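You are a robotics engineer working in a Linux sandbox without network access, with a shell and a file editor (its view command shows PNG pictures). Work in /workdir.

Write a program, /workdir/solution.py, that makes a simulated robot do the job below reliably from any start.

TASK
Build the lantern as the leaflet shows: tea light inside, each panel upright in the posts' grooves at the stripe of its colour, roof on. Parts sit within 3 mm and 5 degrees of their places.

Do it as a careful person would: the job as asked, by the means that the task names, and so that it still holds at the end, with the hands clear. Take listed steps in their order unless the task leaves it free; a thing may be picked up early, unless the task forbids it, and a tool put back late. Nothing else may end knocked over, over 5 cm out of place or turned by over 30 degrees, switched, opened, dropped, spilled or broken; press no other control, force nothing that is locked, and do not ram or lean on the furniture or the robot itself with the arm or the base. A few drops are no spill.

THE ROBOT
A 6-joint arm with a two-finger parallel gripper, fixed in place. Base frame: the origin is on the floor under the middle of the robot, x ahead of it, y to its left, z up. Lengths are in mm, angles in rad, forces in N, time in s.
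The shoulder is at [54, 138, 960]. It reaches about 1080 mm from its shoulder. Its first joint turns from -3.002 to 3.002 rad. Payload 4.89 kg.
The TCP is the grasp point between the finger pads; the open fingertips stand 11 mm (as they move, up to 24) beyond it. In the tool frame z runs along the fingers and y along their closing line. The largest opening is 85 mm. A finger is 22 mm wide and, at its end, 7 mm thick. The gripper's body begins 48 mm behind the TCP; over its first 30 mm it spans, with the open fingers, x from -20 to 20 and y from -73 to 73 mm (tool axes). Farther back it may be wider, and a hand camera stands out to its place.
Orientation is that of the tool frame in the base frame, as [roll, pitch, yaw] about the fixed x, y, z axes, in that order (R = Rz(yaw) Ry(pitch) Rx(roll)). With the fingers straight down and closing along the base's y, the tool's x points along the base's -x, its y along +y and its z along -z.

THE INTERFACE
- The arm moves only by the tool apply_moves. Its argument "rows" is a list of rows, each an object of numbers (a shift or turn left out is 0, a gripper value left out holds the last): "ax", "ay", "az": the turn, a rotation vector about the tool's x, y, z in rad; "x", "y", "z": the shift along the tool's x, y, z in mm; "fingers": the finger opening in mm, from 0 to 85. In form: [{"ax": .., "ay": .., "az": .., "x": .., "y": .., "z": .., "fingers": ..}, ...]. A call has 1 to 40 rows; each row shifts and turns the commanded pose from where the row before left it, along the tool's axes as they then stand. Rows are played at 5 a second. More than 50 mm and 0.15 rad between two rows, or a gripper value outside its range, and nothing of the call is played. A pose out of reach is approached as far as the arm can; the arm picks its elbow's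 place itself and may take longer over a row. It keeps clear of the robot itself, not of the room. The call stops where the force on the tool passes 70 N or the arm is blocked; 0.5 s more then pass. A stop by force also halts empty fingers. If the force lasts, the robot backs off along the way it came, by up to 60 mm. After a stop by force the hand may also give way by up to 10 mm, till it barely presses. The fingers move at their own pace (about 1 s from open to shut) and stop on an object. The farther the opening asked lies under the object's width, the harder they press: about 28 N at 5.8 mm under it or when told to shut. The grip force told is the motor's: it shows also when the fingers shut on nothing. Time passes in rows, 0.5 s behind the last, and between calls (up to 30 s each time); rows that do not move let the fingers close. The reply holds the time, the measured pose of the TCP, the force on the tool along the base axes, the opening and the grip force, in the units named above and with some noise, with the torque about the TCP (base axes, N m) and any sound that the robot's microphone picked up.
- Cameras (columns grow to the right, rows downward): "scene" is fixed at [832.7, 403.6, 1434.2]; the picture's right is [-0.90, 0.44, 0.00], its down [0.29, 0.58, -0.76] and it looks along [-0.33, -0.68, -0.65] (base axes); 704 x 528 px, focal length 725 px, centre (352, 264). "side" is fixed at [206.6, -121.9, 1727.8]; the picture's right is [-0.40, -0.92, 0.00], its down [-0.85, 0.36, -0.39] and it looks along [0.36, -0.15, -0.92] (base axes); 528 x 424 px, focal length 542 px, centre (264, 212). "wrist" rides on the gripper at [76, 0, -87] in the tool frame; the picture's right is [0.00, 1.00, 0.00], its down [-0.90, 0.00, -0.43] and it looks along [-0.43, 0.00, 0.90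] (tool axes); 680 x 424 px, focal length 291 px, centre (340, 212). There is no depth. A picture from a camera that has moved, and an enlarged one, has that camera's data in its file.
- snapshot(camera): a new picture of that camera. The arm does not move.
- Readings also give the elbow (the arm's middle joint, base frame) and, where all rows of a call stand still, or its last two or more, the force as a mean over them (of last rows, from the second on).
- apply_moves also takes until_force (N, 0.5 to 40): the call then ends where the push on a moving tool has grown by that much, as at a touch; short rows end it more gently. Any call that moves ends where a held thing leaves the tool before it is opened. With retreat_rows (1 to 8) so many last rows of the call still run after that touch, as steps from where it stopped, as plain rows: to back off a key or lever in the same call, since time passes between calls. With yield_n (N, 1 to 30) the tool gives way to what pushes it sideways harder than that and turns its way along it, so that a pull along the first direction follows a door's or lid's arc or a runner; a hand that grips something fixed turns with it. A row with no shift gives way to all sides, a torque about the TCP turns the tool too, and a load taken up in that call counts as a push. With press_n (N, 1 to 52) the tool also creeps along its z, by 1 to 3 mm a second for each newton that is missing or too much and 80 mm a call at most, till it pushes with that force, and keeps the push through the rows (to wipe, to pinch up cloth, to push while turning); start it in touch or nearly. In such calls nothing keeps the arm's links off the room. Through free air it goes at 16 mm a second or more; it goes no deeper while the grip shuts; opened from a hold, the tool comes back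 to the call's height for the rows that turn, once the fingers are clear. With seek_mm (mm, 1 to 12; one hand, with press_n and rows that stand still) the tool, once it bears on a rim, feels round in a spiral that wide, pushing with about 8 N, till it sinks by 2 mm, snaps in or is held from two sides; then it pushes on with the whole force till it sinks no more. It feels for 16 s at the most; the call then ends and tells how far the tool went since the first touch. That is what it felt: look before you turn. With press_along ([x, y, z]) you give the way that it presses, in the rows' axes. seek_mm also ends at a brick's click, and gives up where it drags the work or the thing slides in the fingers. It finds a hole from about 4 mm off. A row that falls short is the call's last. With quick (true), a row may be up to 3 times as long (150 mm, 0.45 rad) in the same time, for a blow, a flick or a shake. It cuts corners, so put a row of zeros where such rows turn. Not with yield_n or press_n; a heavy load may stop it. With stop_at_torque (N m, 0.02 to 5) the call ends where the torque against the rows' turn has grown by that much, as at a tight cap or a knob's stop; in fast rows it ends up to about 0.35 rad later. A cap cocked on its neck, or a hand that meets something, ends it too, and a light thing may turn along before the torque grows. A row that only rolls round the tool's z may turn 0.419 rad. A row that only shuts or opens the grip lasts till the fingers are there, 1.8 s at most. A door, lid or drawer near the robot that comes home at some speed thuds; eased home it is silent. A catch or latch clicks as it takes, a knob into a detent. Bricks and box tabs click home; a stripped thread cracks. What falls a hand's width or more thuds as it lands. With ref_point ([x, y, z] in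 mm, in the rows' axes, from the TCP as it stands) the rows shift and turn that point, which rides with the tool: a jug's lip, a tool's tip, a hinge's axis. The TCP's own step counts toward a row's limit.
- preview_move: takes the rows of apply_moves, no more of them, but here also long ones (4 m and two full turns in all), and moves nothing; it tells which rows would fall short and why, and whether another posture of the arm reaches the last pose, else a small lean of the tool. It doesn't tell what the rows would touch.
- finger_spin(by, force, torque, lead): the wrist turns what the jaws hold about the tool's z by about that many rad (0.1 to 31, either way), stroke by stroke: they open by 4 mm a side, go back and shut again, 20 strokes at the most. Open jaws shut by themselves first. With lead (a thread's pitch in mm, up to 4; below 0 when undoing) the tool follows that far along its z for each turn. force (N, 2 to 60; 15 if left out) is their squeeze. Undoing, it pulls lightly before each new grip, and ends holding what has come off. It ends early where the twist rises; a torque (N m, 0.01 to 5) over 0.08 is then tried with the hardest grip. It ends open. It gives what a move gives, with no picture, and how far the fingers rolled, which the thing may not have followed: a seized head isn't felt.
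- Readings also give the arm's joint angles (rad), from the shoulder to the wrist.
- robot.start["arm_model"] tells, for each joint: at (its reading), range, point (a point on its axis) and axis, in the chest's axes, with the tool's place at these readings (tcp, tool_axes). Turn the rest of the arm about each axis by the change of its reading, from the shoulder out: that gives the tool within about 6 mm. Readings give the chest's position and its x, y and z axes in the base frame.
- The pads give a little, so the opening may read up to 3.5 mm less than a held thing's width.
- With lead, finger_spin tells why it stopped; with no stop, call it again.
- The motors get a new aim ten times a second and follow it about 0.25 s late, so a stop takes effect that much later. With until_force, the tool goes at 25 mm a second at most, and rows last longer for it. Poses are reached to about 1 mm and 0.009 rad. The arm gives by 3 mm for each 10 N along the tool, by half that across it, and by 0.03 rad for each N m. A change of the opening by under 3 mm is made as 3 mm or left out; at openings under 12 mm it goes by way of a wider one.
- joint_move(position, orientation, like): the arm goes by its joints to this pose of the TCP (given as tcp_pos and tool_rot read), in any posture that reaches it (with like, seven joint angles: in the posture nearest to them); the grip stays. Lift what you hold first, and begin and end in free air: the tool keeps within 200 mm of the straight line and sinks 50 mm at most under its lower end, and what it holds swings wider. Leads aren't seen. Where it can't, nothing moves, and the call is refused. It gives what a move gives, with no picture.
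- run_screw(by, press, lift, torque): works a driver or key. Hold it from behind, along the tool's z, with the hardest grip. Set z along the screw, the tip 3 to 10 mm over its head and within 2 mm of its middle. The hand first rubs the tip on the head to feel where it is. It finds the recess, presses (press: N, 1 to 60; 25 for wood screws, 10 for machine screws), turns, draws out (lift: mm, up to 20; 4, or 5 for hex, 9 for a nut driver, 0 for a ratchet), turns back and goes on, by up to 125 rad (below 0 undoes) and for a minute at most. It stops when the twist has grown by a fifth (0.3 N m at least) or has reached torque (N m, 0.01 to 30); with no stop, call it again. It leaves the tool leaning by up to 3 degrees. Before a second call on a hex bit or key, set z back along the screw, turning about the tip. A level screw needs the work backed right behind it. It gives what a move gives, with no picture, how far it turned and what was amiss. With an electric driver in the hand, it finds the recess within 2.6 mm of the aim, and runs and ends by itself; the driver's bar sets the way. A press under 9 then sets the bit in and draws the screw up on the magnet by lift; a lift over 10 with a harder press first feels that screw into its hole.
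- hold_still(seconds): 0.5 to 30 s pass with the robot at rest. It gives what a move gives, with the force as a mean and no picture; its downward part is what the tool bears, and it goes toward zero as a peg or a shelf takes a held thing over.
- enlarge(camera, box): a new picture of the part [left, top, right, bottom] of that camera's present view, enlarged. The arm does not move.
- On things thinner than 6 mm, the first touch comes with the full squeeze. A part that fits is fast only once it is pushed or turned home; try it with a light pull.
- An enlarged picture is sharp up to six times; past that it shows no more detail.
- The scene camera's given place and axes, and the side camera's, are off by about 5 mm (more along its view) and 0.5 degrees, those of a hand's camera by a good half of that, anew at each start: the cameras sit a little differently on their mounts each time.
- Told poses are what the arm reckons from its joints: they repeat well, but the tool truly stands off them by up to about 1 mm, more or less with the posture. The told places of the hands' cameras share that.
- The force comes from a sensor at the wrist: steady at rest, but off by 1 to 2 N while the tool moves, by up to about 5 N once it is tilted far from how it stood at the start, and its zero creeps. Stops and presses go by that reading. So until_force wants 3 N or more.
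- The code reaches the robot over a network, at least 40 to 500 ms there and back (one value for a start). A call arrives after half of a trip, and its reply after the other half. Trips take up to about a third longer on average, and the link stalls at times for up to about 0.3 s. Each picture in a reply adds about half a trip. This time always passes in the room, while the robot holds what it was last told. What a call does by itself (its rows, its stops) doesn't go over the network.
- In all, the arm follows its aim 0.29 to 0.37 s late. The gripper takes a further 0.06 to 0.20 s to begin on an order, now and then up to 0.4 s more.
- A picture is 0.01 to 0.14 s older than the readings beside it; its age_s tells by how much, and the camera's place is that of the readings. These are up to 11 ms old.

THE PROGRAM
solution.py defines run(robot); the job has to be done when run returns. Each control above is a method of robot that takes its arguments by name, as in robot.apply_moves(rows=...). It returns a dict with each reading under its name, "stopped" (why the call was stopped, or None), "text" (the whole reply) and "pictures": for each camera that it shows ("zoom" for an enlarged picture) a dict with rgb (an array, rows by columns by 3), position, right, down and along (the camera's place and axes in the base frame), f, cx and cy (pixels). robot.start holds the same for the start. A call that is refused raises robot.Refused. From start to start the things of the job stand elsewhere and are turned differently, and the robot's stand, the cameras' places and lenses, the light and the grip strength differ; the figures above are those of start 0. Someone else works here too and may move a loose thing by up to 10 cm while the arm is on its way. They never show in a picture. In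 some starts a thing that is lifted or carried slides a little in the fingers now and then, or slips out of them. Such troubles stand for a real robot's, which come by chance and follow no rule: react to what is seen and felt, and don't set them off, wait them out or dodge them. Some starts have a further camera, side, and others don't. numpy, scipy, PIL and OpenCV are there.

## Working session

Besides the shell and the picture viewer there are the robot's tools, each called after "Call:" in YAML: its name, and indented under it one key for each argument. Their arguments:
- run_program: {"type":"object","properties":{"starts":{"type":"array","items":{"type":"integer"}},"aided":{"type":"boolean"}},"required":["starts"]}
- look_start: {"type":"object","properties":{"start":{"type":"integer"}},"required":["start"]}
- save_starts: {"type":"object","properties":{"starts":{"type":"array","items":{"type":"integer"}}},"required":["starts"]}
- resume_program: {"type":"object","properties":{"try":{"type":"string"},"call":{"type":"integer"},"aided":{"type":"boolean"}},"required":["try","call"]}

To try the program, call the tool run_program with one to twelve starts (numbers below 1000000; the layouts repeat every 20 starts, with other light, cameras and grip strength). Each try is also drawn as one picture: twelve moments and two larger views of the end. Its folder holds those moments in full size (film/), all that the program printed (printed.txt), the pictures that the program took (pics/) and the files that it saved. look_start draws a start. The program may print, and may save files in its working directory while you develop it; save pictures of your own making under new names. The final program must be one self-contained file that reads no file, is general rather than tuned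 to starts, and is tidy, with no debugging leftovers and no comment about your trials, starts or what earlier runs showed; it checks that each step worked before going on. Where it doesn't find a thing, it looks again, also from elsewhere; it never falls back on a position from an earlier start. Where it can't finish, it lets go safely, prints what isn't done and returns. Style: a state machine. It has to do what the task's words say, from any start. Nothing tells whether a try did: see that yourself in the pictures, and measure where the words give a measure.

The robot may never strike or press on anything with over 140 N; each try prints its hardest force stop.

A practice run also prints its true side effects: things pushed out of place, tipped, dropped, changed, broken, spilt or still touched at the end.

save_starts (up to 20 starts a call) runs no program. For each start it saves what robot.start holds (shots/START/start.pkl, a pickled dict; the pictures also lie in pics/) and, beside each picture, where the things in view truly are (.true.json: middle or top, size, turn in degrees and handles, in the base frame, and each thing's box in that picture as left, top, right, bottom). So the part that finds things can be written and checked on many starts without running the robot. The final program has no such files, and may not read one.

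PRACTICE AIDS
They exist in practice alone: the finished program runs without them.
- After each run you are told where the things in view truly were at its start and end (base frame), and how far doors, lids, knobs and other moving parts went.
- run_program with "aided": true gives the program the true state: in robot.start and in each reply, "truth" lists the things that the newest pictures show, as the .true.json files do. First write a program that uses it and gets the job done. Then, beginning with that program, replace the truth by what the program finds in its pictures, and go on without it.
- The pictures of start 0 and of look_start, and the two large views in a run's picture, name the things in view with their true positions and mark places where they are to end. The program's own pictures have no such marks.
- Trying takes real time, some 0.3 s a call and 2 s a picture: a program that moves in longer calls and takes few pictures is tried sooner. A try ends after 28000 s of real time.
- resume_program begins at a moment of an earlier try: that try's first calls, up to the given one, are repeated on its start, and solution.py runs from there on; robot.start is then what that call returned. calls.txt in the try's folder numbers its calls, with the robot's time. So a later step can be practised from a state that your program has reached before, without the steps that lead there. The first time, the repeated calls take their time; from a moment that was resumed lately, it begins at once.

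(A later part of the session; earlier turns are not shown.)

Call:
run_program:
  starts: [1004,2325,3946,5567,7188,8809,10430,52051,93672,135293,476914,818535]

```text
start 1004: the program ran to its end; ended at 355 s after 238 calls; force stops 0; side effects: none; picture: runs/061_start1004/film.png
truly, at the start (base frame, mm): lantern base middle [558.0, -224.0, 747.0], turned -61.0 degrees; grooved post middle [789.0, -180.0, 806.0], turned -129.0 degrees; grooved post middle [867.0, -243.0, 806.0], turned -129.0 degrees; grooved post middle [828.0, -212.0, 806.0], turned 51.0 degrees; grooved post middle [906.0, -274.0, 806.0], turned -39.0 degrees; heart panel middle [774.0, -284.0, 798.0], turned -129.0 degrees; tree panel middle [837.0, -334.0, 798.0], turned -129.0 degrees; star panel middle [743.0, -259.0, 798.0], turned -129.0 degrees; house panel middle [806.0, -309.0, 798.0], turned -129.0 degrees; battery tea light middle [636.0, -344.0, 753.0], turned 169.0 degrees; lantern roof middle [566.0, -597.0, 761.0], turned -143.0 degrees; orange strip middle [260.0, -539.0, 744.0], turned -134.0 degrees; pink long strip middle [362.0, -607.0, 744.0], turned -134.0 degrees; blue short strip middle [294.0, -590.0, 744.0], turned -133.0 degrees; teal short strip middle [416.0, -637.0, 744.0], turned -136.0 degrees; white square middle [362.0, -692.0, 744.0], turned -138.0 degrees
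truly, at the end (base frame, mm): lantern base middle [558.0, -224.0, 747.0], turned -61.0 degrees; grooved post middle [619.0, -242.0, 806.0], turned 118.0 degrees; grooved post middle [576.0, -163.0, 806.0], turned -151.0 degrees; grooved post middle [540.0, -285.0, 806.0], turned 30.0 degrees; grooved post middle [497.0, -206.0, 806.0], turned -61.0 degrees; heart panel middle [518.0, -245.0, 814.0], turned 118.0 degrees; tree panel middle [579.0, -263.0, 814.0], turned -151.0 degrees; star panel middle [597.0, -202.0, 814.0], turned 118.0 degrees; house panel middle [537.0, -184.0, 814.0], turned -152.0 degrees; battery tea light middle [559.0, -224.0, 771.0], turned 169.0 degrees; lantern roof middle [558.0, -224.0, 887.0], turned -151.0 degrees; parts holder middle [810.0, -275.0, 748.0], turned -129.0 degrees
The lantern is built.

start 2325: the program ran to its end; ended at 334 s after 241 calls; force stops 0; side effects: none; picture: runs/061_start2325/film.png
truly, at the start (base frame, mm): lantern base middle [471.0, -395.0, 747.0], turned 53.0 degrees; grooved post middle [698.0, -205.0, 806.0], turned -107.0 degrees; grooved post middle [794.0, -234.0, 806.0], turned -107.0 degrees; grooved post middle [746.0, -219.0, 806.0], turned 73.0 degrees; grooved post middle [841.0, -248.0, 806.0], turned -17.0 degrees; heart panel middle [723.0, -306.0, 798.0], turned -107.0 degrees; tree panel middle [799.0, -329.0, 798.0], turned -107.0 degrees; star panel middle [684.0, -295.0, 798.0], turned -107.0 degrees; house panel middle [761.0, -318.0, 798.0], turned -107.0 degrees; battery tea light middle [369.0, -460.0, 753.0], turned -167.0 degrees; lantern roof middle [494.0, -633.0, 761.0], turned -128.0 degrees; pincushion top middle [778.0, -21.0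, 754.0], turned 45.0 degrees; china thimble middle [834.0, 35.0, 747.0], turned -135.0 degrees
truly, at the end (base frame, mm): lantern base middle [471.0, -395.0, 747.0], turned 53.0 degrees; grooved post middle [534.0, -387.0, 806.0], turned 143.0 degrees; grooved post middle [463.0, -332.0, 806.0], turned -128.0 degrees; grooved post middle [480.0, -458.0, 806.0], turned 53.0 degrees; grooved post middle [408.0, -403.0, 806.0], turned -37.0 degrees; heart panel middle [507.0, -423.0, 814.0], turned -127.0 degrees; tree panel middle [498.0, -360.0, 814.0], turned -38.0 degrees; star panel middle [435.0, -368.0, 814.0], turned -127.0 degrees; house panel middle [444.0, -431.0, 814.0], turned -37.0 degrees; battery tea light middle [472.0, -395.0, 771.0], turned -147.0 degrees; lantern roof middle [471.0, -396.0, 887.0], turned -128.0 degrees; parts holder middle [752.0, -285.0, 748.0], turned -107.0 degrees
The lantern is built.

start 3946: the program ran to its end; ended at 348 s after 238 calls; force stops 0; side effects: none; picture: runs/061_start3946/film.png
truly, at the start (base frame, mm): lantern base middle [508.0, -362.0, 747.0], turned 123.0 degrees; grooved post middle [763.0, -65.0, 806.0], turned -168.0 degrees; grooved post middle [785.0, -163.0, 806.0], turned -168.0 degrees; grooved post middle [774.0, -114.0, 806.0], turned 12.0 degrees; grooved post middle [796.0, -212.0, 806.0], turned -78.0 degrees; heart panel middle [687.0, -136.0, 798.0], turned -168.0 degrees; tree panel middle [704.0, -215.0, 798.0], turned -168.0 degrees; star panel middle [678.0, -97.0, 798.0], turned -168.0 degrees; house panel middle [696.0, -176.0, 798.0], turned -168.0 degrees; battery tea light middle [365.0, -475.0, 753.0], turned -107.0 degrees; lantern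 roof middle [488.0, -607.0, 761.0], turned -140.0 degrees; parts holder middle [720.0, -152.0, 748.0], turned -168.0 degrees; pincushion top middle [778.0, 49.0, 754.0], turned 45.0 degrees
truly, at the end (base frame, mm): lantern base middle [508.0, -362.0, 747.0], turned 123.0 degrees; grooved post middle [571.0, -375.0, 806.0], turned 123.0 degrees; grooved post middle [521.0, -300.0, 806.0], turned -147.0 degrees; grooved post middle [495.0, -424.0, 806.0], turned 33.0 degrees; grooved post middle [446.0, -349.0, 806.0], turned -57.0 degrees; heart panel middle [546.0, -337.0, 814.0], turned 123.0 degrees; tree panel middle [484.0, -324.0, 814.0], turned -147.0 degrees; star panel middle [471.0, -386.0, 814.0], turned 124.0 degrees; house panel middle [532.0, -400.0, 814.0], turned -147.0 degrees; battery tea light middle [508.0, -362.0, 771.0], turned -103.0 degrees; lantern roof middle [508.0, -362.0, 887.0], turned -147.0 degrees; parts holder middle [719.0, -149.0, 748.0], turned -168.0 degrees; lantern leaflet middle [836.0, -533.0, 868.0], turned -137.0 degrees
The lantern is built.

start 5567: the program ran to its end; ended at 438 s after 237 calls; force stops 0; side effects: none; picture: runs/061_start5567/film.png
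truly, at the start (base frame, mm): lantern base middle [448.0, -189.0, 747.0], turned -150.0 degrees; grooved post middle [599.0, 14.0, 806.0], turned -108.0 degrees; grooved post middle [694.0, -17.0, 806.0], turned -108.0 degrees; grooved post middle [646.0, -2.0, 806.0], turned 72.0 degrees; grooved post middle [741.0, -32.0, 806.0], turned -18.0 degrees; heart panel middle [622.0, -88.0, 798.0], turned -108.0 degrees; tree panel middle [698.0, -113.0, 798.0], turned -108.0 degrees; star panel middle [584.0, -76.0, 798.0], turned -108.0 degrees; house panel middle [660.0, -101.0, 798.0], turned -108.0 degrees; battery tea light middle [224.0, -317.0, 753.0], turned 1.0 degrees; lantern roof middle [433.0, -442.0, 761.0], turned 20.0 degrees; parts holder middle [651.0, -67.0, 748.0], turned -108.0 degrees
truly, at the end (base frame, mm): lantern base middle [448.0, -189.0, 747.0], turned -150.0 degrees; grooved post middle [510.0, -206.0, 806.0], turned 120.0 degrees; grooved post middle [465.0, -128.0, 806.0], turned -150.0 degrees; grooved post middle [431.0, -251.0, 806.0], turned 30.0 degrees; grooved post middle [387.0, -172.0, 806.0], turned -60.0 degrees; heart panel middle [426.0, -150.0, 814.0], turned 29.0 degrees; tree panel middle [409.0, -211.0, 814.0], turned -60.0 degrees; star panel middle [470.0, -229.0, 814.0], turned 30.0 degrees; house panel middle [487.0, -167.0, 814.0], turned -60.0 degrees; battery tea light middle [448.0, -189.0, 771.0], turned 60.0 degrees; lantern roof middle [449.0, -189.0, 887.0], turned 30.0 degrees; parts holder middle [651.0, -67.0, 748.0], turned -108.0 degrees
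The lantern is built.

start 7188: the program ran to its end; ended at 381 s after 237 calls; force stops 0; side effects: none; picture: runs/061_start7188/film.png
truly, at the start (base frame, mm): lantern base middle [466.0, -332.0, 747.0], turned 0.0 degrees; grooved post middle [634.0, -109.0, 806.0], turned -127.0 degrees; grooved post middle [713.0, -169.0, 806.0], turned -127.0 degrees; grooved post middle [673.0, -139.0, 806.0], turned 53.0 degrees; grooved post middle [753.0, -199.0, 806.0], turned -37.0 degrees; heart panel middle [621.0, -212.0, 798.0], turned -127.0 degrees; tree panel middle [685.0, -261.0, 798.0], turned -127.0 degrees; star panel middle [590.0, -188.0, 798.0], turned -127.0 degrees; house panel middle [653.0, -237.0, 798.0], turned -127.0 degrees; battery tea light middle [304.0, -379.0, 753.0], turned -59.0 degrees; lantern roof middle [425.0, -574.0, 761.0], turned 160.0 degrees; parts holder middle [656.0, -203.0, 748.0], turned -127.0 degrees
truly, at the end (base frame, mm): lantern base middle [466.0, -332.0, 747.0], turned 0.0 degrees; grooved post middle [511.0, -377.0, 806.0], turned 91.0 degrees; grooved post middle [510.0, -286.0, 806.0], turned -180.0 degrees; grooved post middle [421.0, -377.0, 806.0], turned 0.0 degrees; grooved post middle [420.0, -287.0, 806.0], turned -90.0 degrees; heart panel middle [466.0, -377.0, 814.0], turned -180.0 degrees; tree panel middle [511.0, -331.0, 814.0], turned 91.0 degrees; star panel middle [465.0, -287.0, 814.0], turned -179.0 degrees; house panel middle [421.0, -332.0, 814.0], turned 90.0 degrees; battery tea light middle [466.0, -331.0, 771.0], turned -58.0 degrees; lantern roof middle [466.0, -332.0, 887.0], turned -180.0 degrees; parts holder middle [655.0, -202.0, 748.0],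 turned -127.0 degrees
The lantern is built.

start 8809: the program ran to its end; ended at 372 s after 250 calls; force stops 0; side effects: none; picture: runs/061_start8809/film.png
truly, at the start (base frame, mm): lantern base middle [529.0, -278.0, 747.0], turned -57.0 degrees; grooved post middle [786.0, -56.0, 806.0], turned -131.0 degrees; grooved post middle [862.0, -122.0, 806.0], turned -131.0 degrees; grooved post middle [824.0, -89.0, 806.0], turned 49.0 degrees; grooved post middle [900.0, -154.0, 806.0], turned -41.0 degrees; heart panel middle [768.0, -159.0, 798.0], turned -131.0 degrees; tree panel middle [828.0, -212.0, 798.0], turned -131.0 degrees; star panel middle [737.0, -133.0, 798.0], turned -131.0 degrees; house panel middle [798.0, -185.0, 798.0], turned -131.0 degrees; battery tea light middle [401.0, -372.0, 753.0], turned -17.0 degrees; lantern roof middle [648.0, -398.0, 761.0], turned 117.0 degrees; pincushion top middle [849.0, 120.0, 754.0], turned 45.0 degrees; parts holder middle [803.0, -152.0, 748.0], turned -131.0 degrees; china thimble middle [905.0, 177.0, 747.0], turned -135.0 degrees
truly, at the end (base frame, mm): lantern base middle [529.0, -278.0, 747.0], turned -57.0 degrees; grooved post middle [591.0, -292.0, 806.0], turned 123.0 degrees; grooved post middle [543.0, -216.0, 806.0], turned -148.0 degrees; grooved post middle [516.0, -340.0, 806.0], turned 32.0 degrees; grooved post middle [467.0, -264.0, 806.0], turned -57.0 degrees; heart panel middle [491.0, -302.0, 814.0], turned 122.0 degrees; tree panel middle [554.0, -317.0, 814.0], turned -147.0 degrees; star panel middle [567.0, -254.0, 814.0], turned 123.0 degrees; house panel middle [505.0, -240.0, 814.0], turned -148.0 degrees; battery tea light middle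 [530.0, -277.0, 771.0], turned -14.0 degrees; lantern roof middle [529.0, -279.0, 887.0], turned 123.0 degrees; parts holder middle [803.0, -152.0, 748.0], turned -131.0 degrees; pink long strip middle [362.0, -536.0, 744.0], turned -134.0 degrees; teal short strip middle [416.0, -566.0, 744.0], turned -136.0 degrees
The lantern is built.

start 10430: the program ran to its end; ended at 347 s after 252 calls; force stops 0; side effects: none; picture: runs/061_start10430/film.png
truly, at the start (base frame, mm): lantern base middle [605.0, -250.0, 747.0], turned -133.0 degrees; grooved post middle [756.0, -19.0, 806.0], turned -118.0 degrees; grooved post middle [844.0, -66.0, 806.0], turned -118.0 degrees; grooved post middle [800.0, -42.0, 806.0], turned 62.0 degrees; grooved post middle [888.0, -90.0, 806.0], turned -28.0 degrees; heart panel middle [760.0, -123.0, 798.0], turned -118.0 degrees; tree panel middle [831.0, -161.0, 798.0], turned -118.0 degrees; star panel middle [725.0, -104.0, 798.0], turned -118.0 degrees; house panel middle [796.0, -142.0, 798.0], turned -118.0 degrees; battery tea light middle [336.0, -271.0, 753.0], turned 55.0 degrees; lantern roof middle [518.0, -454.0, 761.0], turned -128.0 degrees
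truly, at the end (base frame, mm): lantern base middle [605.0, -249.0, 747.0], turned -133.0 degrees; grooved post middle [669.0, -247.0, 806.0], turned 137.0 degrees; grooved post middle [603.0, -186.0, 806.0], turned -133.0 degrees; grooved post middle [608.0, -313.0, 806.0], turned 47.0 degrees; grooved post middle [542.0, -252.0, 806.0], turned -42.0 degrees; heart panel middle [572.0, -219.0, 814.0], turned -133.0 degrees; tree panel middle [575.0, -282.0, 814.0], turned 137.0 degrees; star panel middle [639.0, -280.0, 814.0], turned -133.0 degrees; house panel middle [636.0, -217.0, 814.0], turned 137.0 degrees; battery tea light middle [605.0, -249.0, 771.0], turned 74.0 degrees; lantern roof middle [605.0, -250.0, 887.0], turned -133.0 degrees; lantern leaflet middle [892.0, -336.0, 868.0], turned -136.0 degrees; parts holder middle [793.0, -108.0, 748.0], turned -118.0 degrees
The lantern is built.

start 52051: the program ran to its end; ended at 357 s after 237 calls; force stops 0; side effects: none; picture: runs/061_start52051/film.png
truly, at the start (base frame, mm): lantern base middle [600.0, -276.0, 747.0], turned -97.0 degrees; grooved post middle [795.0, -35.0, 806.0], turned -137.0 degrees; grooved post middle [864.0, -108.0, 806.0], turned -137.0 degrees; grooved post middle [830.0, -72.0, 806.0], turned 43.0 degrees; grooved post middle [898.0, -145.0, 806.0], turned -47.0 degrees; heart panel middle [766.0, -136.0, 798.0], turned -137.0 degrees; tree panel middle [821.0, -194.0, 798.0], turned -137.0 degrees; star panel middle [739.0, -106.0, 798.0], turned -137.0 degrees; house panel middle [794.0, -165.0, 798.0], turned -137.0 degrees; battery tea light middle [438.0, -452.0, 753.0], turned 48.0 degrees; lantern roof middle [586.0, -509.0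, 761.0], turned -126.0 degrees; parts holder middle [802.0, -132.0, 748.0], turned -137.0 degrees; pincushion top middle [849.0, 120.0, 754.0], turned 45.0 degrees; upper tier middle [958.0, 53.0, 747.0], turned -135.0 degrees; china thimble middle [905.0, 177.0, 747.0], turned -135.0 degrees; brass thumb nut middle [1008.0, -53.0, 758.0], turned -135.0 degrees
truly, at the end (base frame, mm): lantern base middle [600.0, -276.0, 747.0], turned -97.0 degrees; grooved post middle [651.0, -237.0, 806.0], turned 173.0 degrees; grooved post middle [561.0, -226.0, 806.0], turned -97.0 degrees; grooved post middle [640.0, -326.0, 806.0], turned 83.0 degrees; grooved post middle [550.0, -315.0, 806.0], turned -7.0 degrees; heart panel middle [556.0, -270.0, 814.0], turned 82.0 degrees; tree panel middle [595.0, -320.0, 814.0], turned 173.0 degrees; star panel middle [645.0, -282.0, 814.0], turned 83.0 degrees; house panel middle [606.0, -231.0, 814.0], turned 173.0 degrees; battery tea light middle [600.0, -277.0, 771.0], turned 71.0 degrees; lantern roof middle [601.0, -276.0, 887.0], turned -97.0 degrees; parts holder middle [803.0, -132.0, 748.0], turned -137.0 degrees; lantern leaflet middle [929.0, -367.0, 868.0], turned -124.0 degrees
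The lantern is built.

start 93672: the program ran to its end; ended at 372 s after 258 calls; force stops 0; side effects: none; picture: runs/061_start93672/film.png
truly, at the start (base frame, mm): lantern base middle [634.0, -380.0, 747.0], turned 168.0 degrees; grooved post middle [776.0, -102.0, 806.0], turned -138.0 degrees; grooved post middle [843.0, -176.0, 806.0], turned -138.0 degrees; grooved post middle [810.0, -139.0, 806.0], turned 42.0 degrees; grooved post middle [876.0, -214.0, 806.0], turned -48.0 degrees; heart panel middle [744.0, -201.0, 798.0], turned -138.0 degrees; tree panel middle [797.0, -261.0, 798.0], turned -138.0 degrees; star panel middle [718.0, -171.0, 798.0], turned -138.0 degrees; house panel middle [771.0, -231.0, 798.0], turned -138.0 degrees; battery tea light middle [445.0, -418.0, 753.0], turned 80.0 degrees; lantern roof middle [665.0, -658.0, 761.0], turned -154.0 degrees; orange strip middle [296.0, -503.0, 744.0], turned -134.0 degrees; pink long strip middle [397.0, -571.0, 744.0], turned -134.0 degrees; blue short strip middle [330.0, -554.0, 744.0], turned -133.0 degrees; teal short strip middle [452.0, -602.0, 744.0], turned -136.0 degrees; parts holder middle [781.0, -198.0, 748.0], turned -138.0 degrees
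truly, at the end (base frame, mm): lantern base middle [634.0, -380.0, 747.0], turned 168.0 degrees; grooved post middle [687.0, -345.0, 806.0], turned 168.0 degrees; grooved post middle [599.0, -327.0, 806.0], turned -101.0 degrees; grooved post middle [669.0, -433.0, 806.0], turned 79.0 degrees; grooved post middle [581.0, -415.0, 806.0], turned -12.0 degrees; heart panel middle [643.0, -336.0, 814.0], turned 168.0 degrees; tree panel middle [590.0, -371.0, 814.0], turned 78.0 degrees; star panel middle [625.0, -425.0, 814.0], turned 168.0 degrees; house panel middle [678.0, -390.0, 814.0], turned 79.0 degrees; battery tea light middle [634.0, -380.0, 771.0], turned 97.0 degrees; lantern roof middle [635.0, -380.0, 887.0], turned -102.0 degrees; parts holder middle [780.0, -198.0, 748.0], turned -139.0 degrees; lantern leaflet middle [982.0, -435.0, 868.0], turned -126.0 degrees; teal short strip middle [452.0, -602.0, 744.0], turned -136.0 degrees; pink long strip middle [397.0, -571.0, 744.0], turned -134.0 degrees
carry: the arm did not get there (stopped in row 5: the held thing left the tool; the commanded pose is now the measured one)
inspect: the roof does not sit in its place
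The lantern is built.

start 135293: the program ran to its end; ended at 326 s after 239 calls; force stops 0; side effects: none; picture: runs/061_start135293/film.png
truly, at the start (base frame, mm): lantern base middle [668.0, -345.0, 747.0], turned -144.0 degrees; grooved post middle [830.0, -23.0, 806.0], turned -148.0 degrees; grooved post middle [883.0, -107.0, 806.0], turned -148.0 degrees; grooved post middle [857.0, -65.0, 806.0], turned 32.0 degrees; grooved post middle [910.0, -150.0, 806.0], turned -58.0 degrees; heart panel middle [782.0, -115.0, 798.0], turned -148.0 degrees; tree panel middle [825.0, -183.0, 798.0], turned -148.0 degrees; star panel middle [761.0, -82.0, 798.0], turned -148.0 degrees; house panel middle [804.0, -149.0, 798.0], turned -148.0 degrees; battery tea light middle [491.0, -324.0, 753.0], turned 108.0 degrees; lantern roof middle [552.0, -537.0, 761.0], turned 153.0 degrees
truly, at the end (base frame, mm): lantern base middle [668.0, -345.0, 747.0], turned -144.0 degrees; grooved post middle [731.0, -355.0, 806.0], turned 126.0 degrees; grooved post middle [678.0, -282.0, 806.0], turned -144.0 degrees; grooved post middle [657.0, -408.0, 806.0], turned 36.0 degrees; grooved post middle [605.0, -335.0, 806.0], turned -54.0 degrees; heart panel middle [641.0, -308.0, 814.0], turned -145.0 degrees; tree panel middle [631.0, -371.0, 814.0], turned 126.0 degrees; star panel middle [693.0, -381.0, 814.0], turned -144.0 degrees; house panel middle [705.0, -318.0, 814.0], turned 126.0 degrees; battery tea light middle [668.0, -344.0, 771.0], turned 115.0 degrees; lantern roof middle [668.0, -345.0, 887.0], turned -144.0 degrees; lantern leaflet middle [942.0, -416.0, 868.0], turned -135.0 degrees; parts holder middle [817.0, -116.0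, 748.0], turned -148.0 degrees
The lantern is built.

start 476914: the program ran to its end; ended at 354 s after 244 calls; force stops 0; side effects: none; picture: runs/061_start476914/film.png
truly, at the start (base frame, mm): lantern base middle [589.0, -270.0, 747.0], turned -132.0 degrees; grooved post middle [836.0, -82.0, 806.0], turned -159.0 degrees; grooved post middle [871.0, -176.0, 806.0], turned -159.0 degrees; grooved post middle [854.0, -129.0, 806.0], turned 21.0 degrees; grooved post middle [889.0, -222.0, 806.0], turned -69.0 degrees; heart panel middle [771.0, -164.0, 798.0], turned -159.0 degrees; tree panel middle [799.0, -239.0, 798.0], turned -159.0 degrees; star panel middle [756.0, -127.0, 798.0], turned -159.0 degrees; house panel middle [785.0, -201.0, 798.0], turned -159.0 degrees; battery tea light middle [484.0, -211.0, 753.0], turned -43.0 degrees; lantern roof middle [508.0, -569.0, 761.0], turned 57.0 degrees; pink long strip middle [327.0, -571.0, 744.0], turned -134.0 degrees; orange strip middle [225.0, -503.0, 744.0], turned -134.0 degrees; teal short strip middle [381.0, -602.0, 744.0], turned -136.0 degrees; blue short strip middle [259.0, -554.0, 744.0], turned -133.0 degrees
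truly, at the end (base frame, mm): lantern base middle [589.0, -270.0, 747.0], turned -132.0 degrees; grooved post middle [652.0, -266.0, 806.0], turned 138.0 degrees; grooved post middle [586.0, -206.0, 806.0], turned -131.0 degrees; grooved post middle [592.0, -334.0, 806.0], turned 48.0 degrees; grooved post middle [526.0, -273.0, 806.0], turned -42.0 degrees; heart panel middle [556.0, -240.0, 814.0], turned -132.0 degrees; tree panel middle [558.0, -303.0, 814.0], turned 138.0 degrees; star panel middle [622.0, -300.0, 814.0], turned 48.0 degrees; house panel middle [620.0, -236.0, 814.0], turned 138.0 degrees; battery tea light middle [589.0, -269.0, 771.0], turned -53.0 degrees; lantern roof middle [589.0, -270.0, 887.0], turned 138.0 degrees; parts holder middle [804.0, -172.0, 748.0], turned -160.0 degrees; lantern leaflet middle [855.0, -533.0, 868.0], turned -131.0 degrees
The lantern is built.

start 818535: the program ran to its end; ended at 367 s after 252 calls; force stops 0; side effects: none; picture: runs/061_start818535/film.png
truly, at the start (base frame, mm): lantern base middle [565.0, -312.0, 747.0], turned -53.0 degrees; grooved post middle [669.0, 34.0, 806.0], turned -104.0 degrees; grooved post middle [766.0, 10.0, 806.0], turned -104.0 degrees; grooved post middle [717.0, 22.0, 806.0], turned 76.0 degrees; grooved post middle [814.0, -3.0, 806.0], turned -14.0 degrees; heart panel middle [699.0, -66.0, 798.0], turned -104.0 degrees; tree panel middle [776.0, -86.0, 798.0], turned -104.0 degrees; star panel middle [660.0, -57.0, 798.0], turned -104.0 degrees; house panel middle [737.0, -76.0, 798.0], turned -104.0 degrees; battery tea light middle [411.0, -120.0, 753.0], turned 173.0 degrees; lantern roof middle [504.0, -465.0, 761.0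], turned 139.0 degrees; teal short strip middle [346.0, -496.0, 744.0], turned -136.0 degrees; pink long strip middle [291.0, -465.0, 744.0], turned -134.0 degrees; pink short strip middle [351.0, -576.0, 744.0], turned -138.0 degrees; white square middle [291.0, -550.0, 744.0], turned -138.0 degrees; blue short strip middle [223.0, -448.0, 744.0], turned -133.0 degrees
truly, at the end (base frame, mm): lantern base middle [565.0, -311.0, 747.0], turned -53.0 degrees; grooved post middle [628.0, -319.0, 806.0], turned 127.0 degrees; grooved post middle [574.0, -248.0, 806.0], turned -143.0 degrees; grooved post middle [557.0, -374.0, 806.0], turned 37.0 degrees; grooved post middle [502.0, -303.0, 806.0], turned -52.0 degrees; heart panel middle [529.0, -338.0, 814.0], turned -53.0 degrees; tree panel middle [592.0, -347.0, 814.0], turned 38.0 degrees; star panel middle [601.0, -283.0, 814.0], turned -53.0 degrees; house panel middle [538.0, -275.0, 814.0], turned 37.0 degrees; battery tea light middle [566.0, -311.0, 771.0], turned 151.0 degrees; lantern roof middle [565.0, -310.0, 887.0], turned 127.0 degrees; lantern leaflet middle [866.0, -355.0, 868.0], turned -132.0 degrees; teal short strip middle [346.0, -496.0, 744.0], turned -136.0 degrees; parts holder middle [726.0, -43.0, 748.0], turned -104.0 degrees; pink long strip middle [291.0, -465.0, 744.0], turned -134.0 degrees
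The lantern is built.
```

```bash
cd /workdir && md5sum solution.py bak/final/solution.py && wc -l solution.py && python3 -m py_compile solution.py && echo compiled && ls runs | tail -15 && for d in runs/061_*; do echo "== $d"; cat $d/printed.txt | head -30; done
```

```text
a49fe4aca568f1082ee2c213bbd60a80  solution.py
a49fe4aca568f1082ee2c213bbd60a80  bak/final/solution.py
1417 solution.py
compiled
059_start82
059_start83
060_start72
061_start1004
061_start10430
061_start135293
061_start2325
061_start3946
061_start476914
061_start52051
061_start5567
061_start7188
061_start818535
061_start8809
061_start93672
== runs/061_start1004
The lantern is built.
== runs/061_start10430
The lantern is built.
== runs/061_start135293
The lantern is built.
== runs/061_start2325
The lantern is built.
== runs/061_start3946
The lantern is built.
== runs/061_start476914
The lantern is built.
== runs/061_start52051
The lantern is built.
== runs/061_start5567
The lantern is built.
== runs/061_start7188
The lantern is built.
== runs/061_start818535
The lantern is built.
== runs/061_start8809
The lantern is built.
== runs/061_start93672
carry: the arm did not get there (stopped in row 5: the held thing left the tool; the commanded pose is now the measured one)
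inspect: the roof does not sit in its place
The lantern is built.
```

```bash
cd /workdir && grep -nE "open\(|pickle|np\.load|imread|imwrite|truth|\.save\(|import " solution.py; ls runs/061_start93672
```

```text
13:from functools import cached_property
14:from itertools import product
15:from typing import NamedTuple
17:import cv2
18:import numpy as np
19:from scipy.ndimage import median_filter, minimum_filter
20:from scipy.optimize import least_squares, linear_sum_assignment
21:from scipy.spatial.transform import Rotation
calls.txt
film
film.png
pics
printed.txt
solution.py
```

View /workdir/runs/061_start93672/film.png

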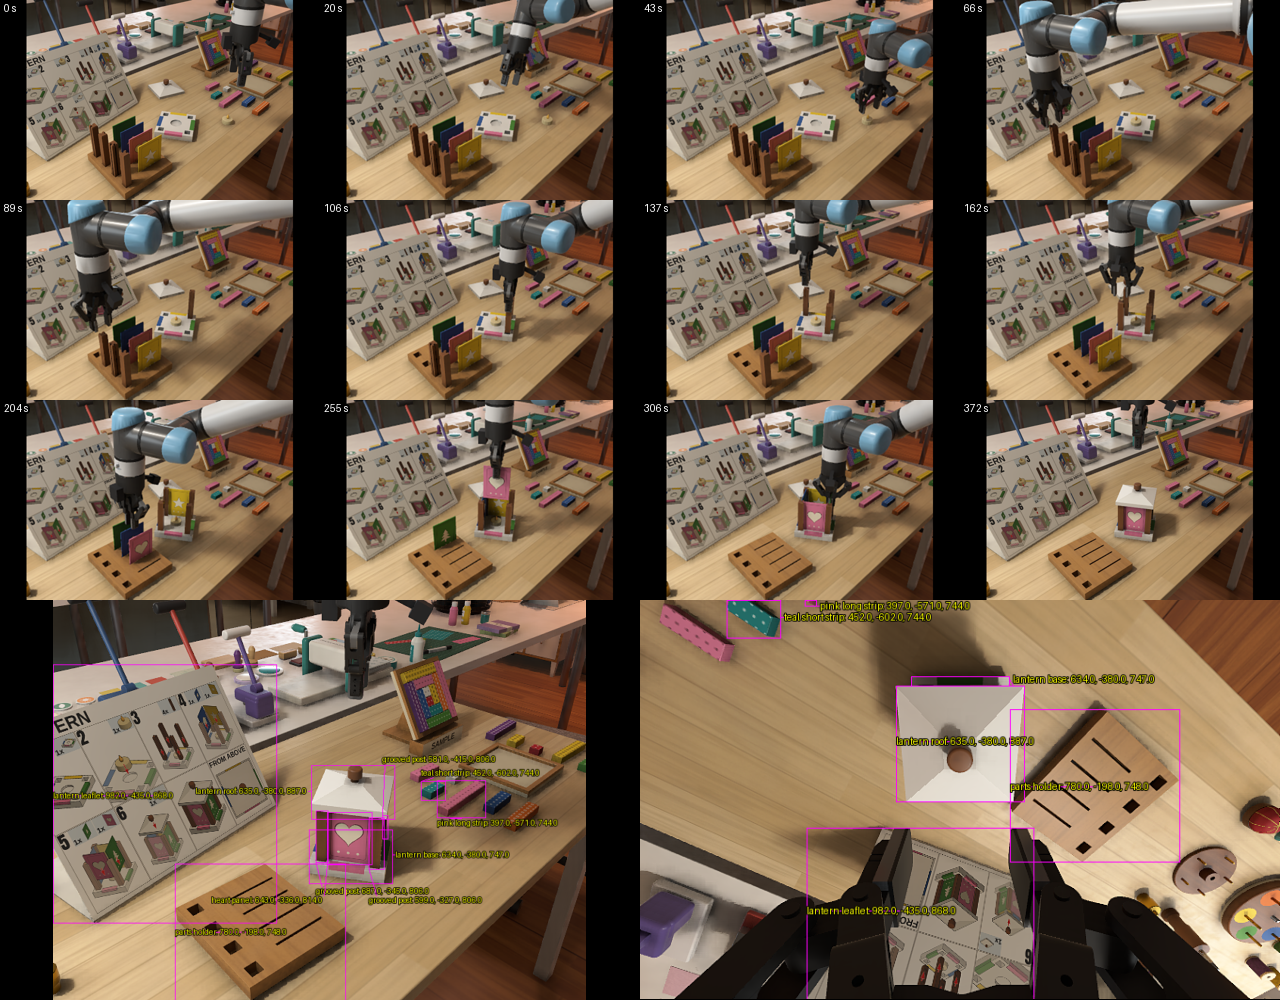

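```bash
cd /workdir && ls runs/061_start93672/film && md5sum runs/061_start*/solution.py && ls runs/061_start93672/pics | tail -20
```

```text
00_0s.png
01_20s.png
02_43s.png
03_66s.png
04_89s.png
05_106s.png
06_137s.png
07_162s.png
08_204s.png
09_255s.png
10_306s.png
11_372s.png
a49fe4aca568f1082ee2c213bbd60a80  runs/061_start1004/solution.py
a49fe4aca568f1082ee2c213bbd60a80  runs/061_start10430/solution.py
a49fe4aca568f1082ee2c213bbd60a80  runs/061_start135293/solution.py
a49fe4aca568f1082ee2c213bbd60a80  runs/061_start2325/solution.py
a49fe4aca568f1082ee2c213bbd60a80  runs/061_start3946/solution.py
a49fe4aca568f1082ee2c213bbd60a80  runs/061_start476914/solution.py
a49fe4aca568f1082ee2c213bbd60a80  runs/061_start52051/solution.py
a49fe4aca568f1082ee2c213bbd60a80  runs/061_start5567/solution.py
a49fe4aca568f1082ee2c213bbd60a80  runs/061_start7188/solution.py
a49fe4aca568f1082ee2c213bbd60a80  runs/061_start818535/solution.py
a49fe4aca568f1082ee2c213bbd60a80  runs/061_start8809/solution.py
a49fe4aca568f1082ee2c213bbd60a80  runs/061_start93672/solution.py
269_zoom.json
269_zoom.png
271_wrist.json
271_wrist.png
272_zoom.json
272_zoom.png
273_zoom.json
273_zoom.png
275_zoom.json
275_zoom.png
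278_zoom.json
278_zoom.png
286_zoom.json
286_zoom.png
287_zoom.json
287_zoom.png
290_zoom.json
290_zoom.png
295_zoom.json
295_zoom.png
```

```bash
cd /workdir && python3 - <<'E'
import glob, os
from PIL import Image, ImageDraw
ds = sorted(glob.glob('runs/061_start*'))
W,H = 530,400
m = Image.new('RGB',(W*3,H*4))
for i,d in enumerate(ds):
    im = Image.open(d+'/film.png').crop((53,600,586,1000)).resize((W,H))
    ImageDraw.Draw(im).text((4,4),d.split('_')[-1],fill=(255,255,0))
    m.paste(im,((i%3)*W,(i//3)*H))
m.save('/tmp/final_ends.png')
for d in ds:
    fs = sorted(os.listdir(d+'/film'))
    print(d, fs[-3:], Image.open(d+'/film/'+fs[-1]).size)
E
```

```text
runs/061_start1004 ['09_254s.png', '10_299s.png', '11_355s.png'] (640, 400)
runs/061_start10430 ['09_235s.png', '10_298s.png', '11_347s.png'] (640, 400)
runs/061_start135293 ['09_232s.png', '10_292s.png', '11_326s.png'] (640, 400)
runs/061_start2325 ['09_228s.png', '10_286s.png', '11_334s.png'] (640, 400)
runs/061_start3946 ['09_249s.png', '10_291s.png', '11_348s.png'] (640, 400)
runs/061_start476914 ['09_247s.png', '10_291s.png', '11_354s.png'] (640, 400)
runs/061_start52051 ['09_255s.png', '10_300s.png', '11_357s.png'] (640, 400)
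runs/061_start5567 ['09_297s.png', '10_372s.png', '11_438s.png'] (640, 400)
runs/061_start7188 ['09_272s.png', '10_324s.png', '11_381s.png'] (640, 400)
runs/061_start818535 ['09_257s.png', '10_305s.png', '11_367s.png'] (640, 400)
runs/061_start8809 ['09_255s.png', '10_304s.png', '11_372s.png'] (640, 400)
runs/061_start93672 ['09_255s.png', '10_306s.png', '11_372s.png'] (640, 400)
```

View /tmp/final_ends.png

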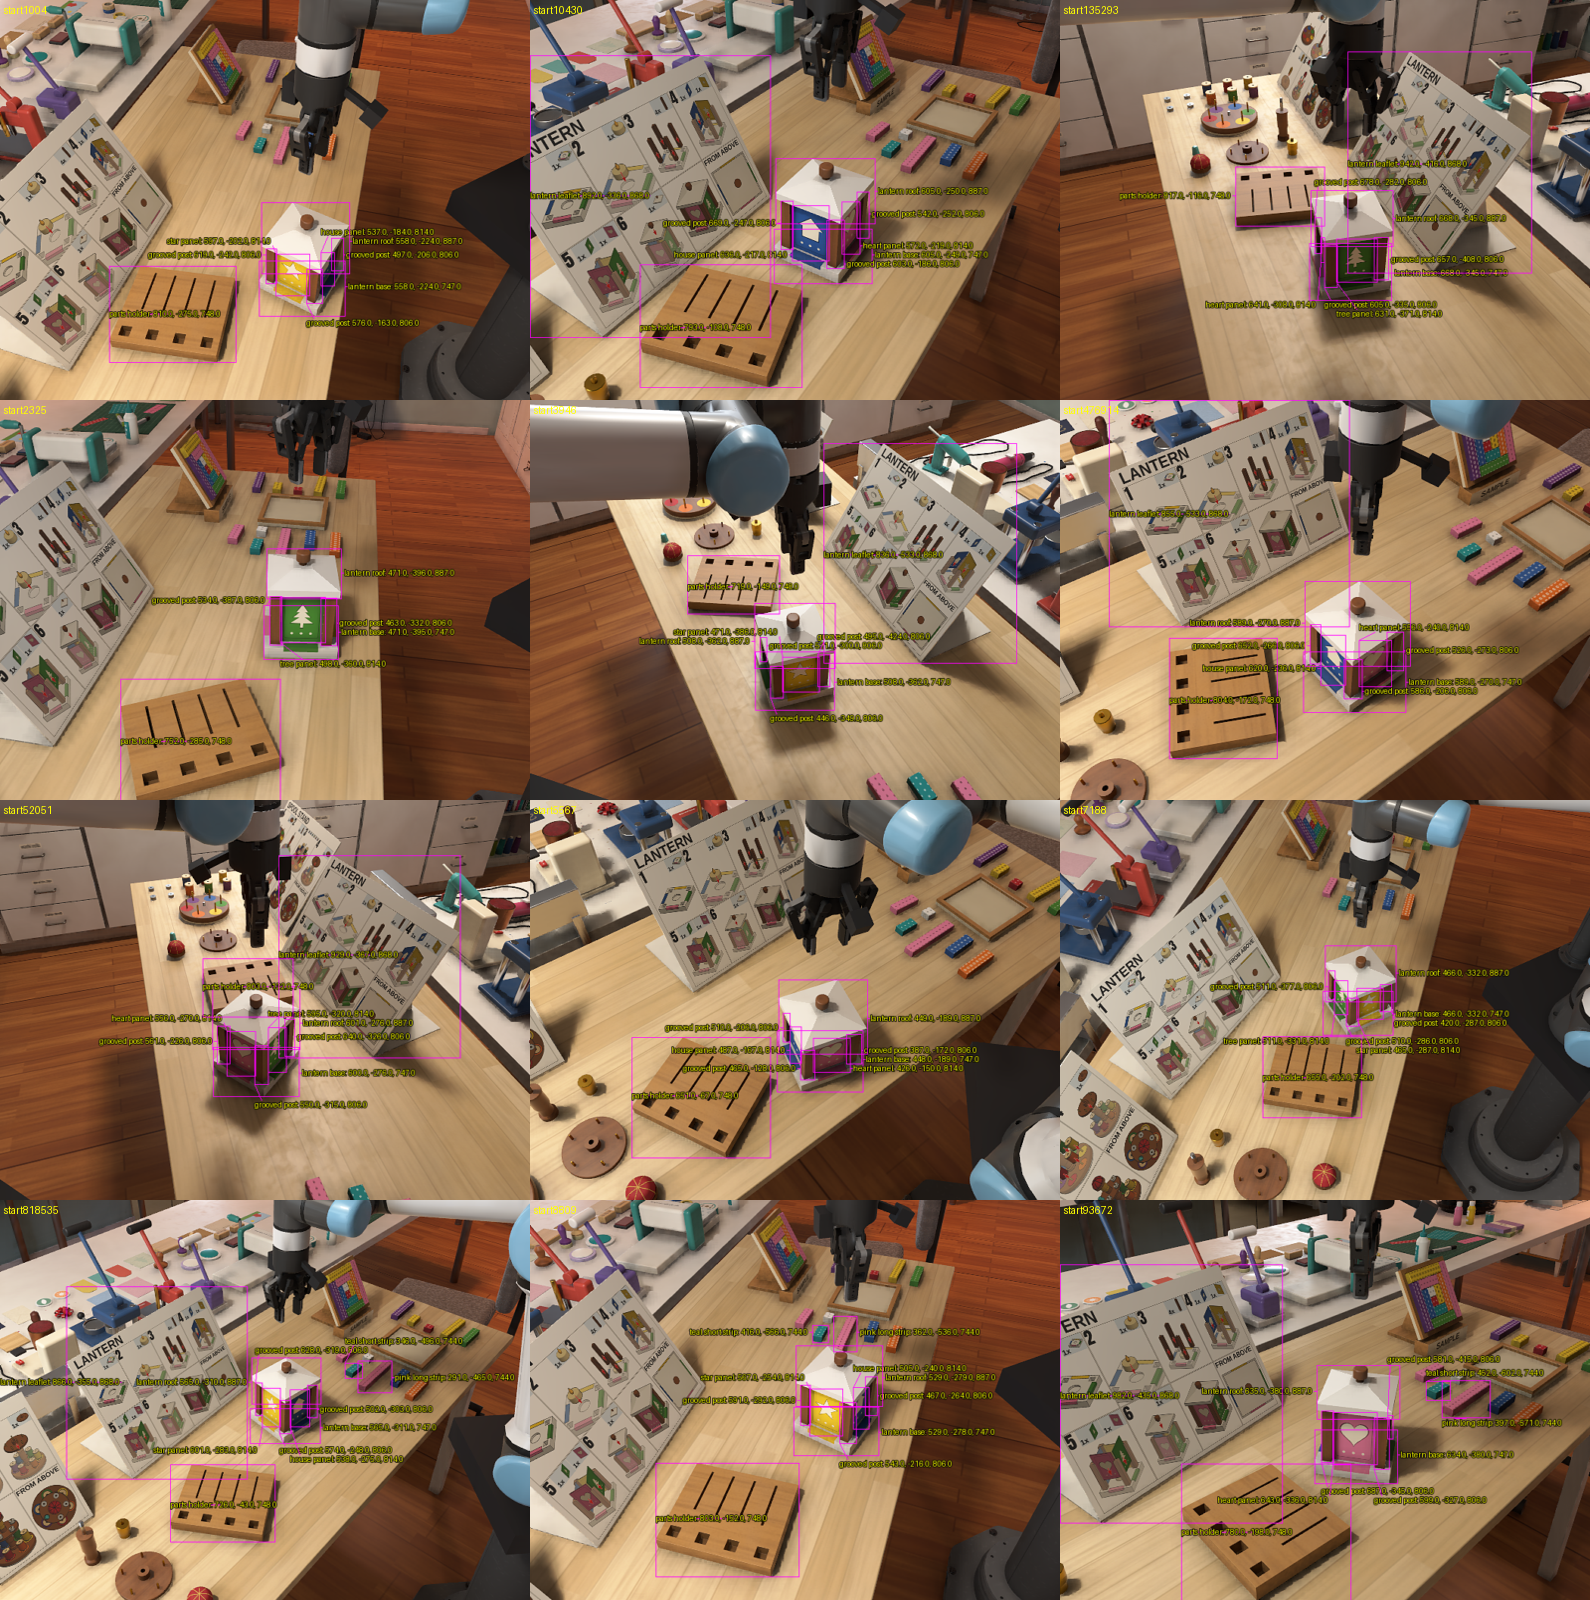

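```bash
cd /workdir && python3 - <<'E'
import glob, os
from PIL import Image, ImageDraw
ds = sorted(glob.glob('runs/061_start*'))
cs = [(305,260),(826-530,222),(1352-1060,245),(303,605-400),(795-530,660-400),(1357-1060,648-400),(255,1045-800),(823-530,1035-800),(1361-1060,990-800),(286,1400-1200),(838-530,1403-1200),(1358-1060,1425-1200)]
S=390
m = Image.new('RGB',(S*4,S*3))
for i,(d,(x,y)) in enumerate(zip(ds,cs)):
    f = sorted(os.listdir(d+'/film'))[-1]
    im = Image.open(d+'/film/'+f).convert('RGB')
    x = x*533/530+53
    c = im.crop((int(x-70),int(y-65),int(x+70),int(y+75))).resize((S,S),Image.LANCZOS).point(lambda v:255*(v/255)**0.7)
    ImageDraw.Draw(c).text((4,4),d.split('_')[-1],fill=(0,0,0))
    m.paste(c,((i%4)*S,(i//4)*S))
m.save('/tmp/final_ends_plain.png')
E
```

```text
(no output)
```

View /tmp/final_ends_plain.png

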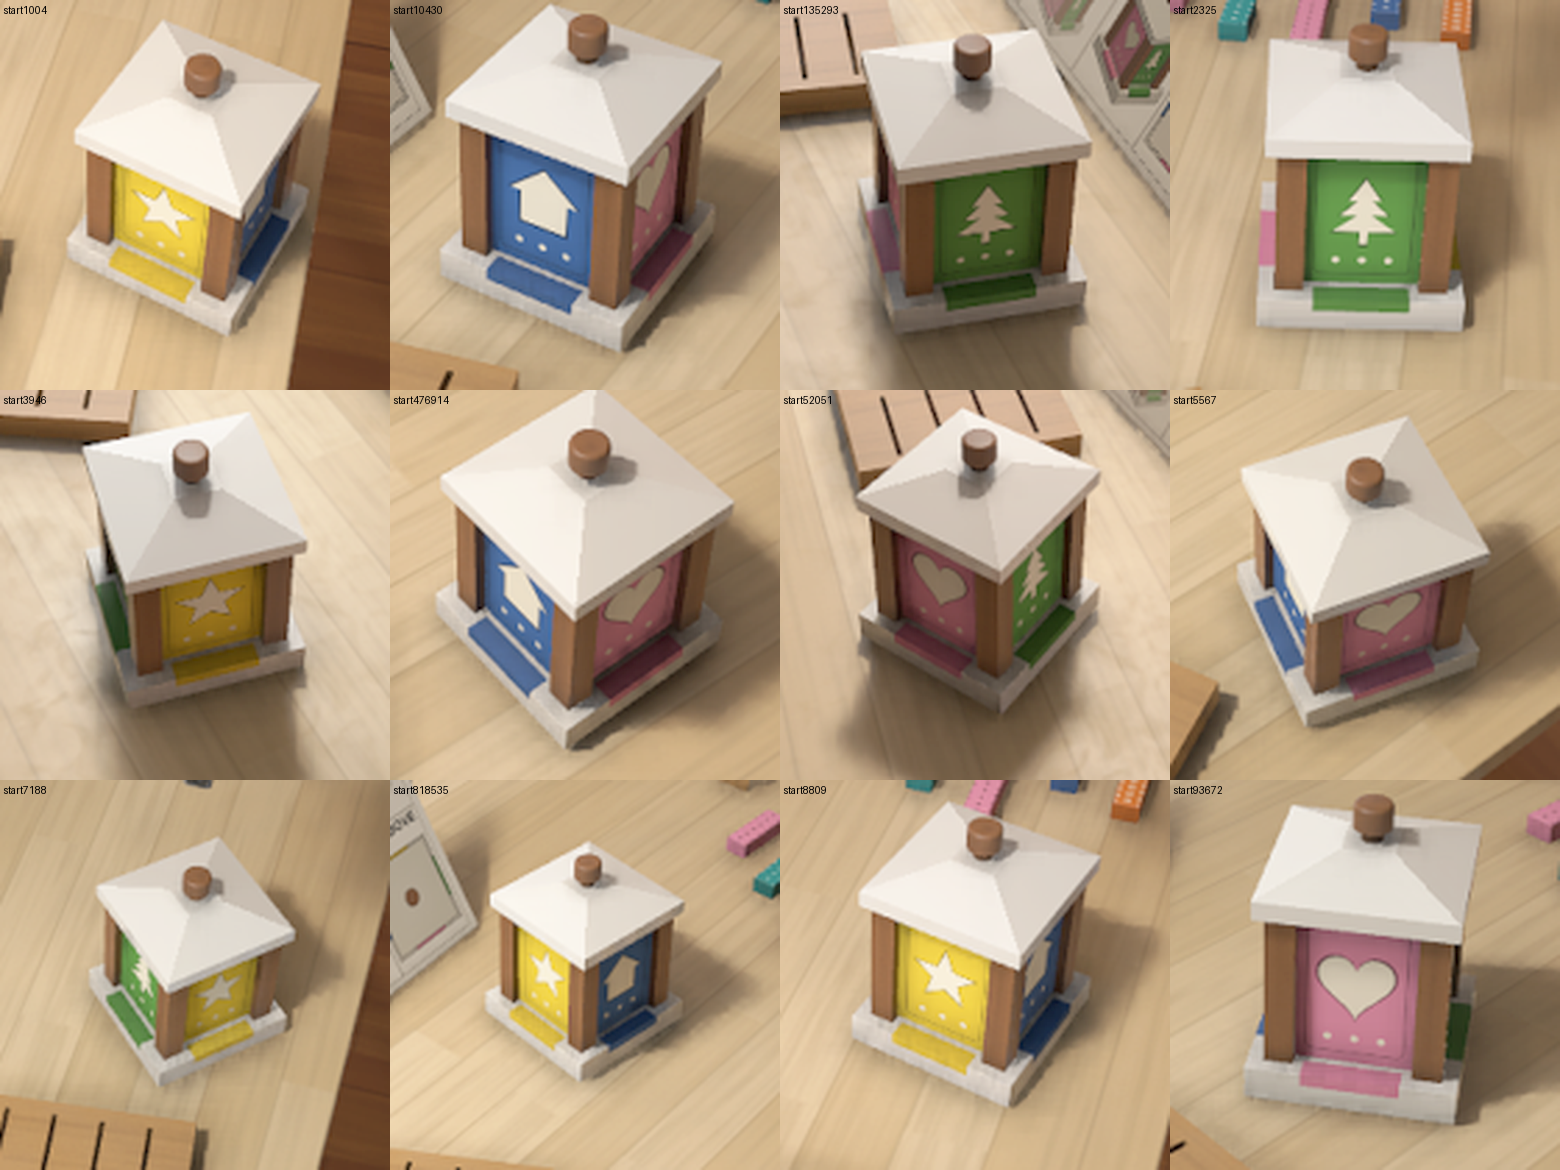

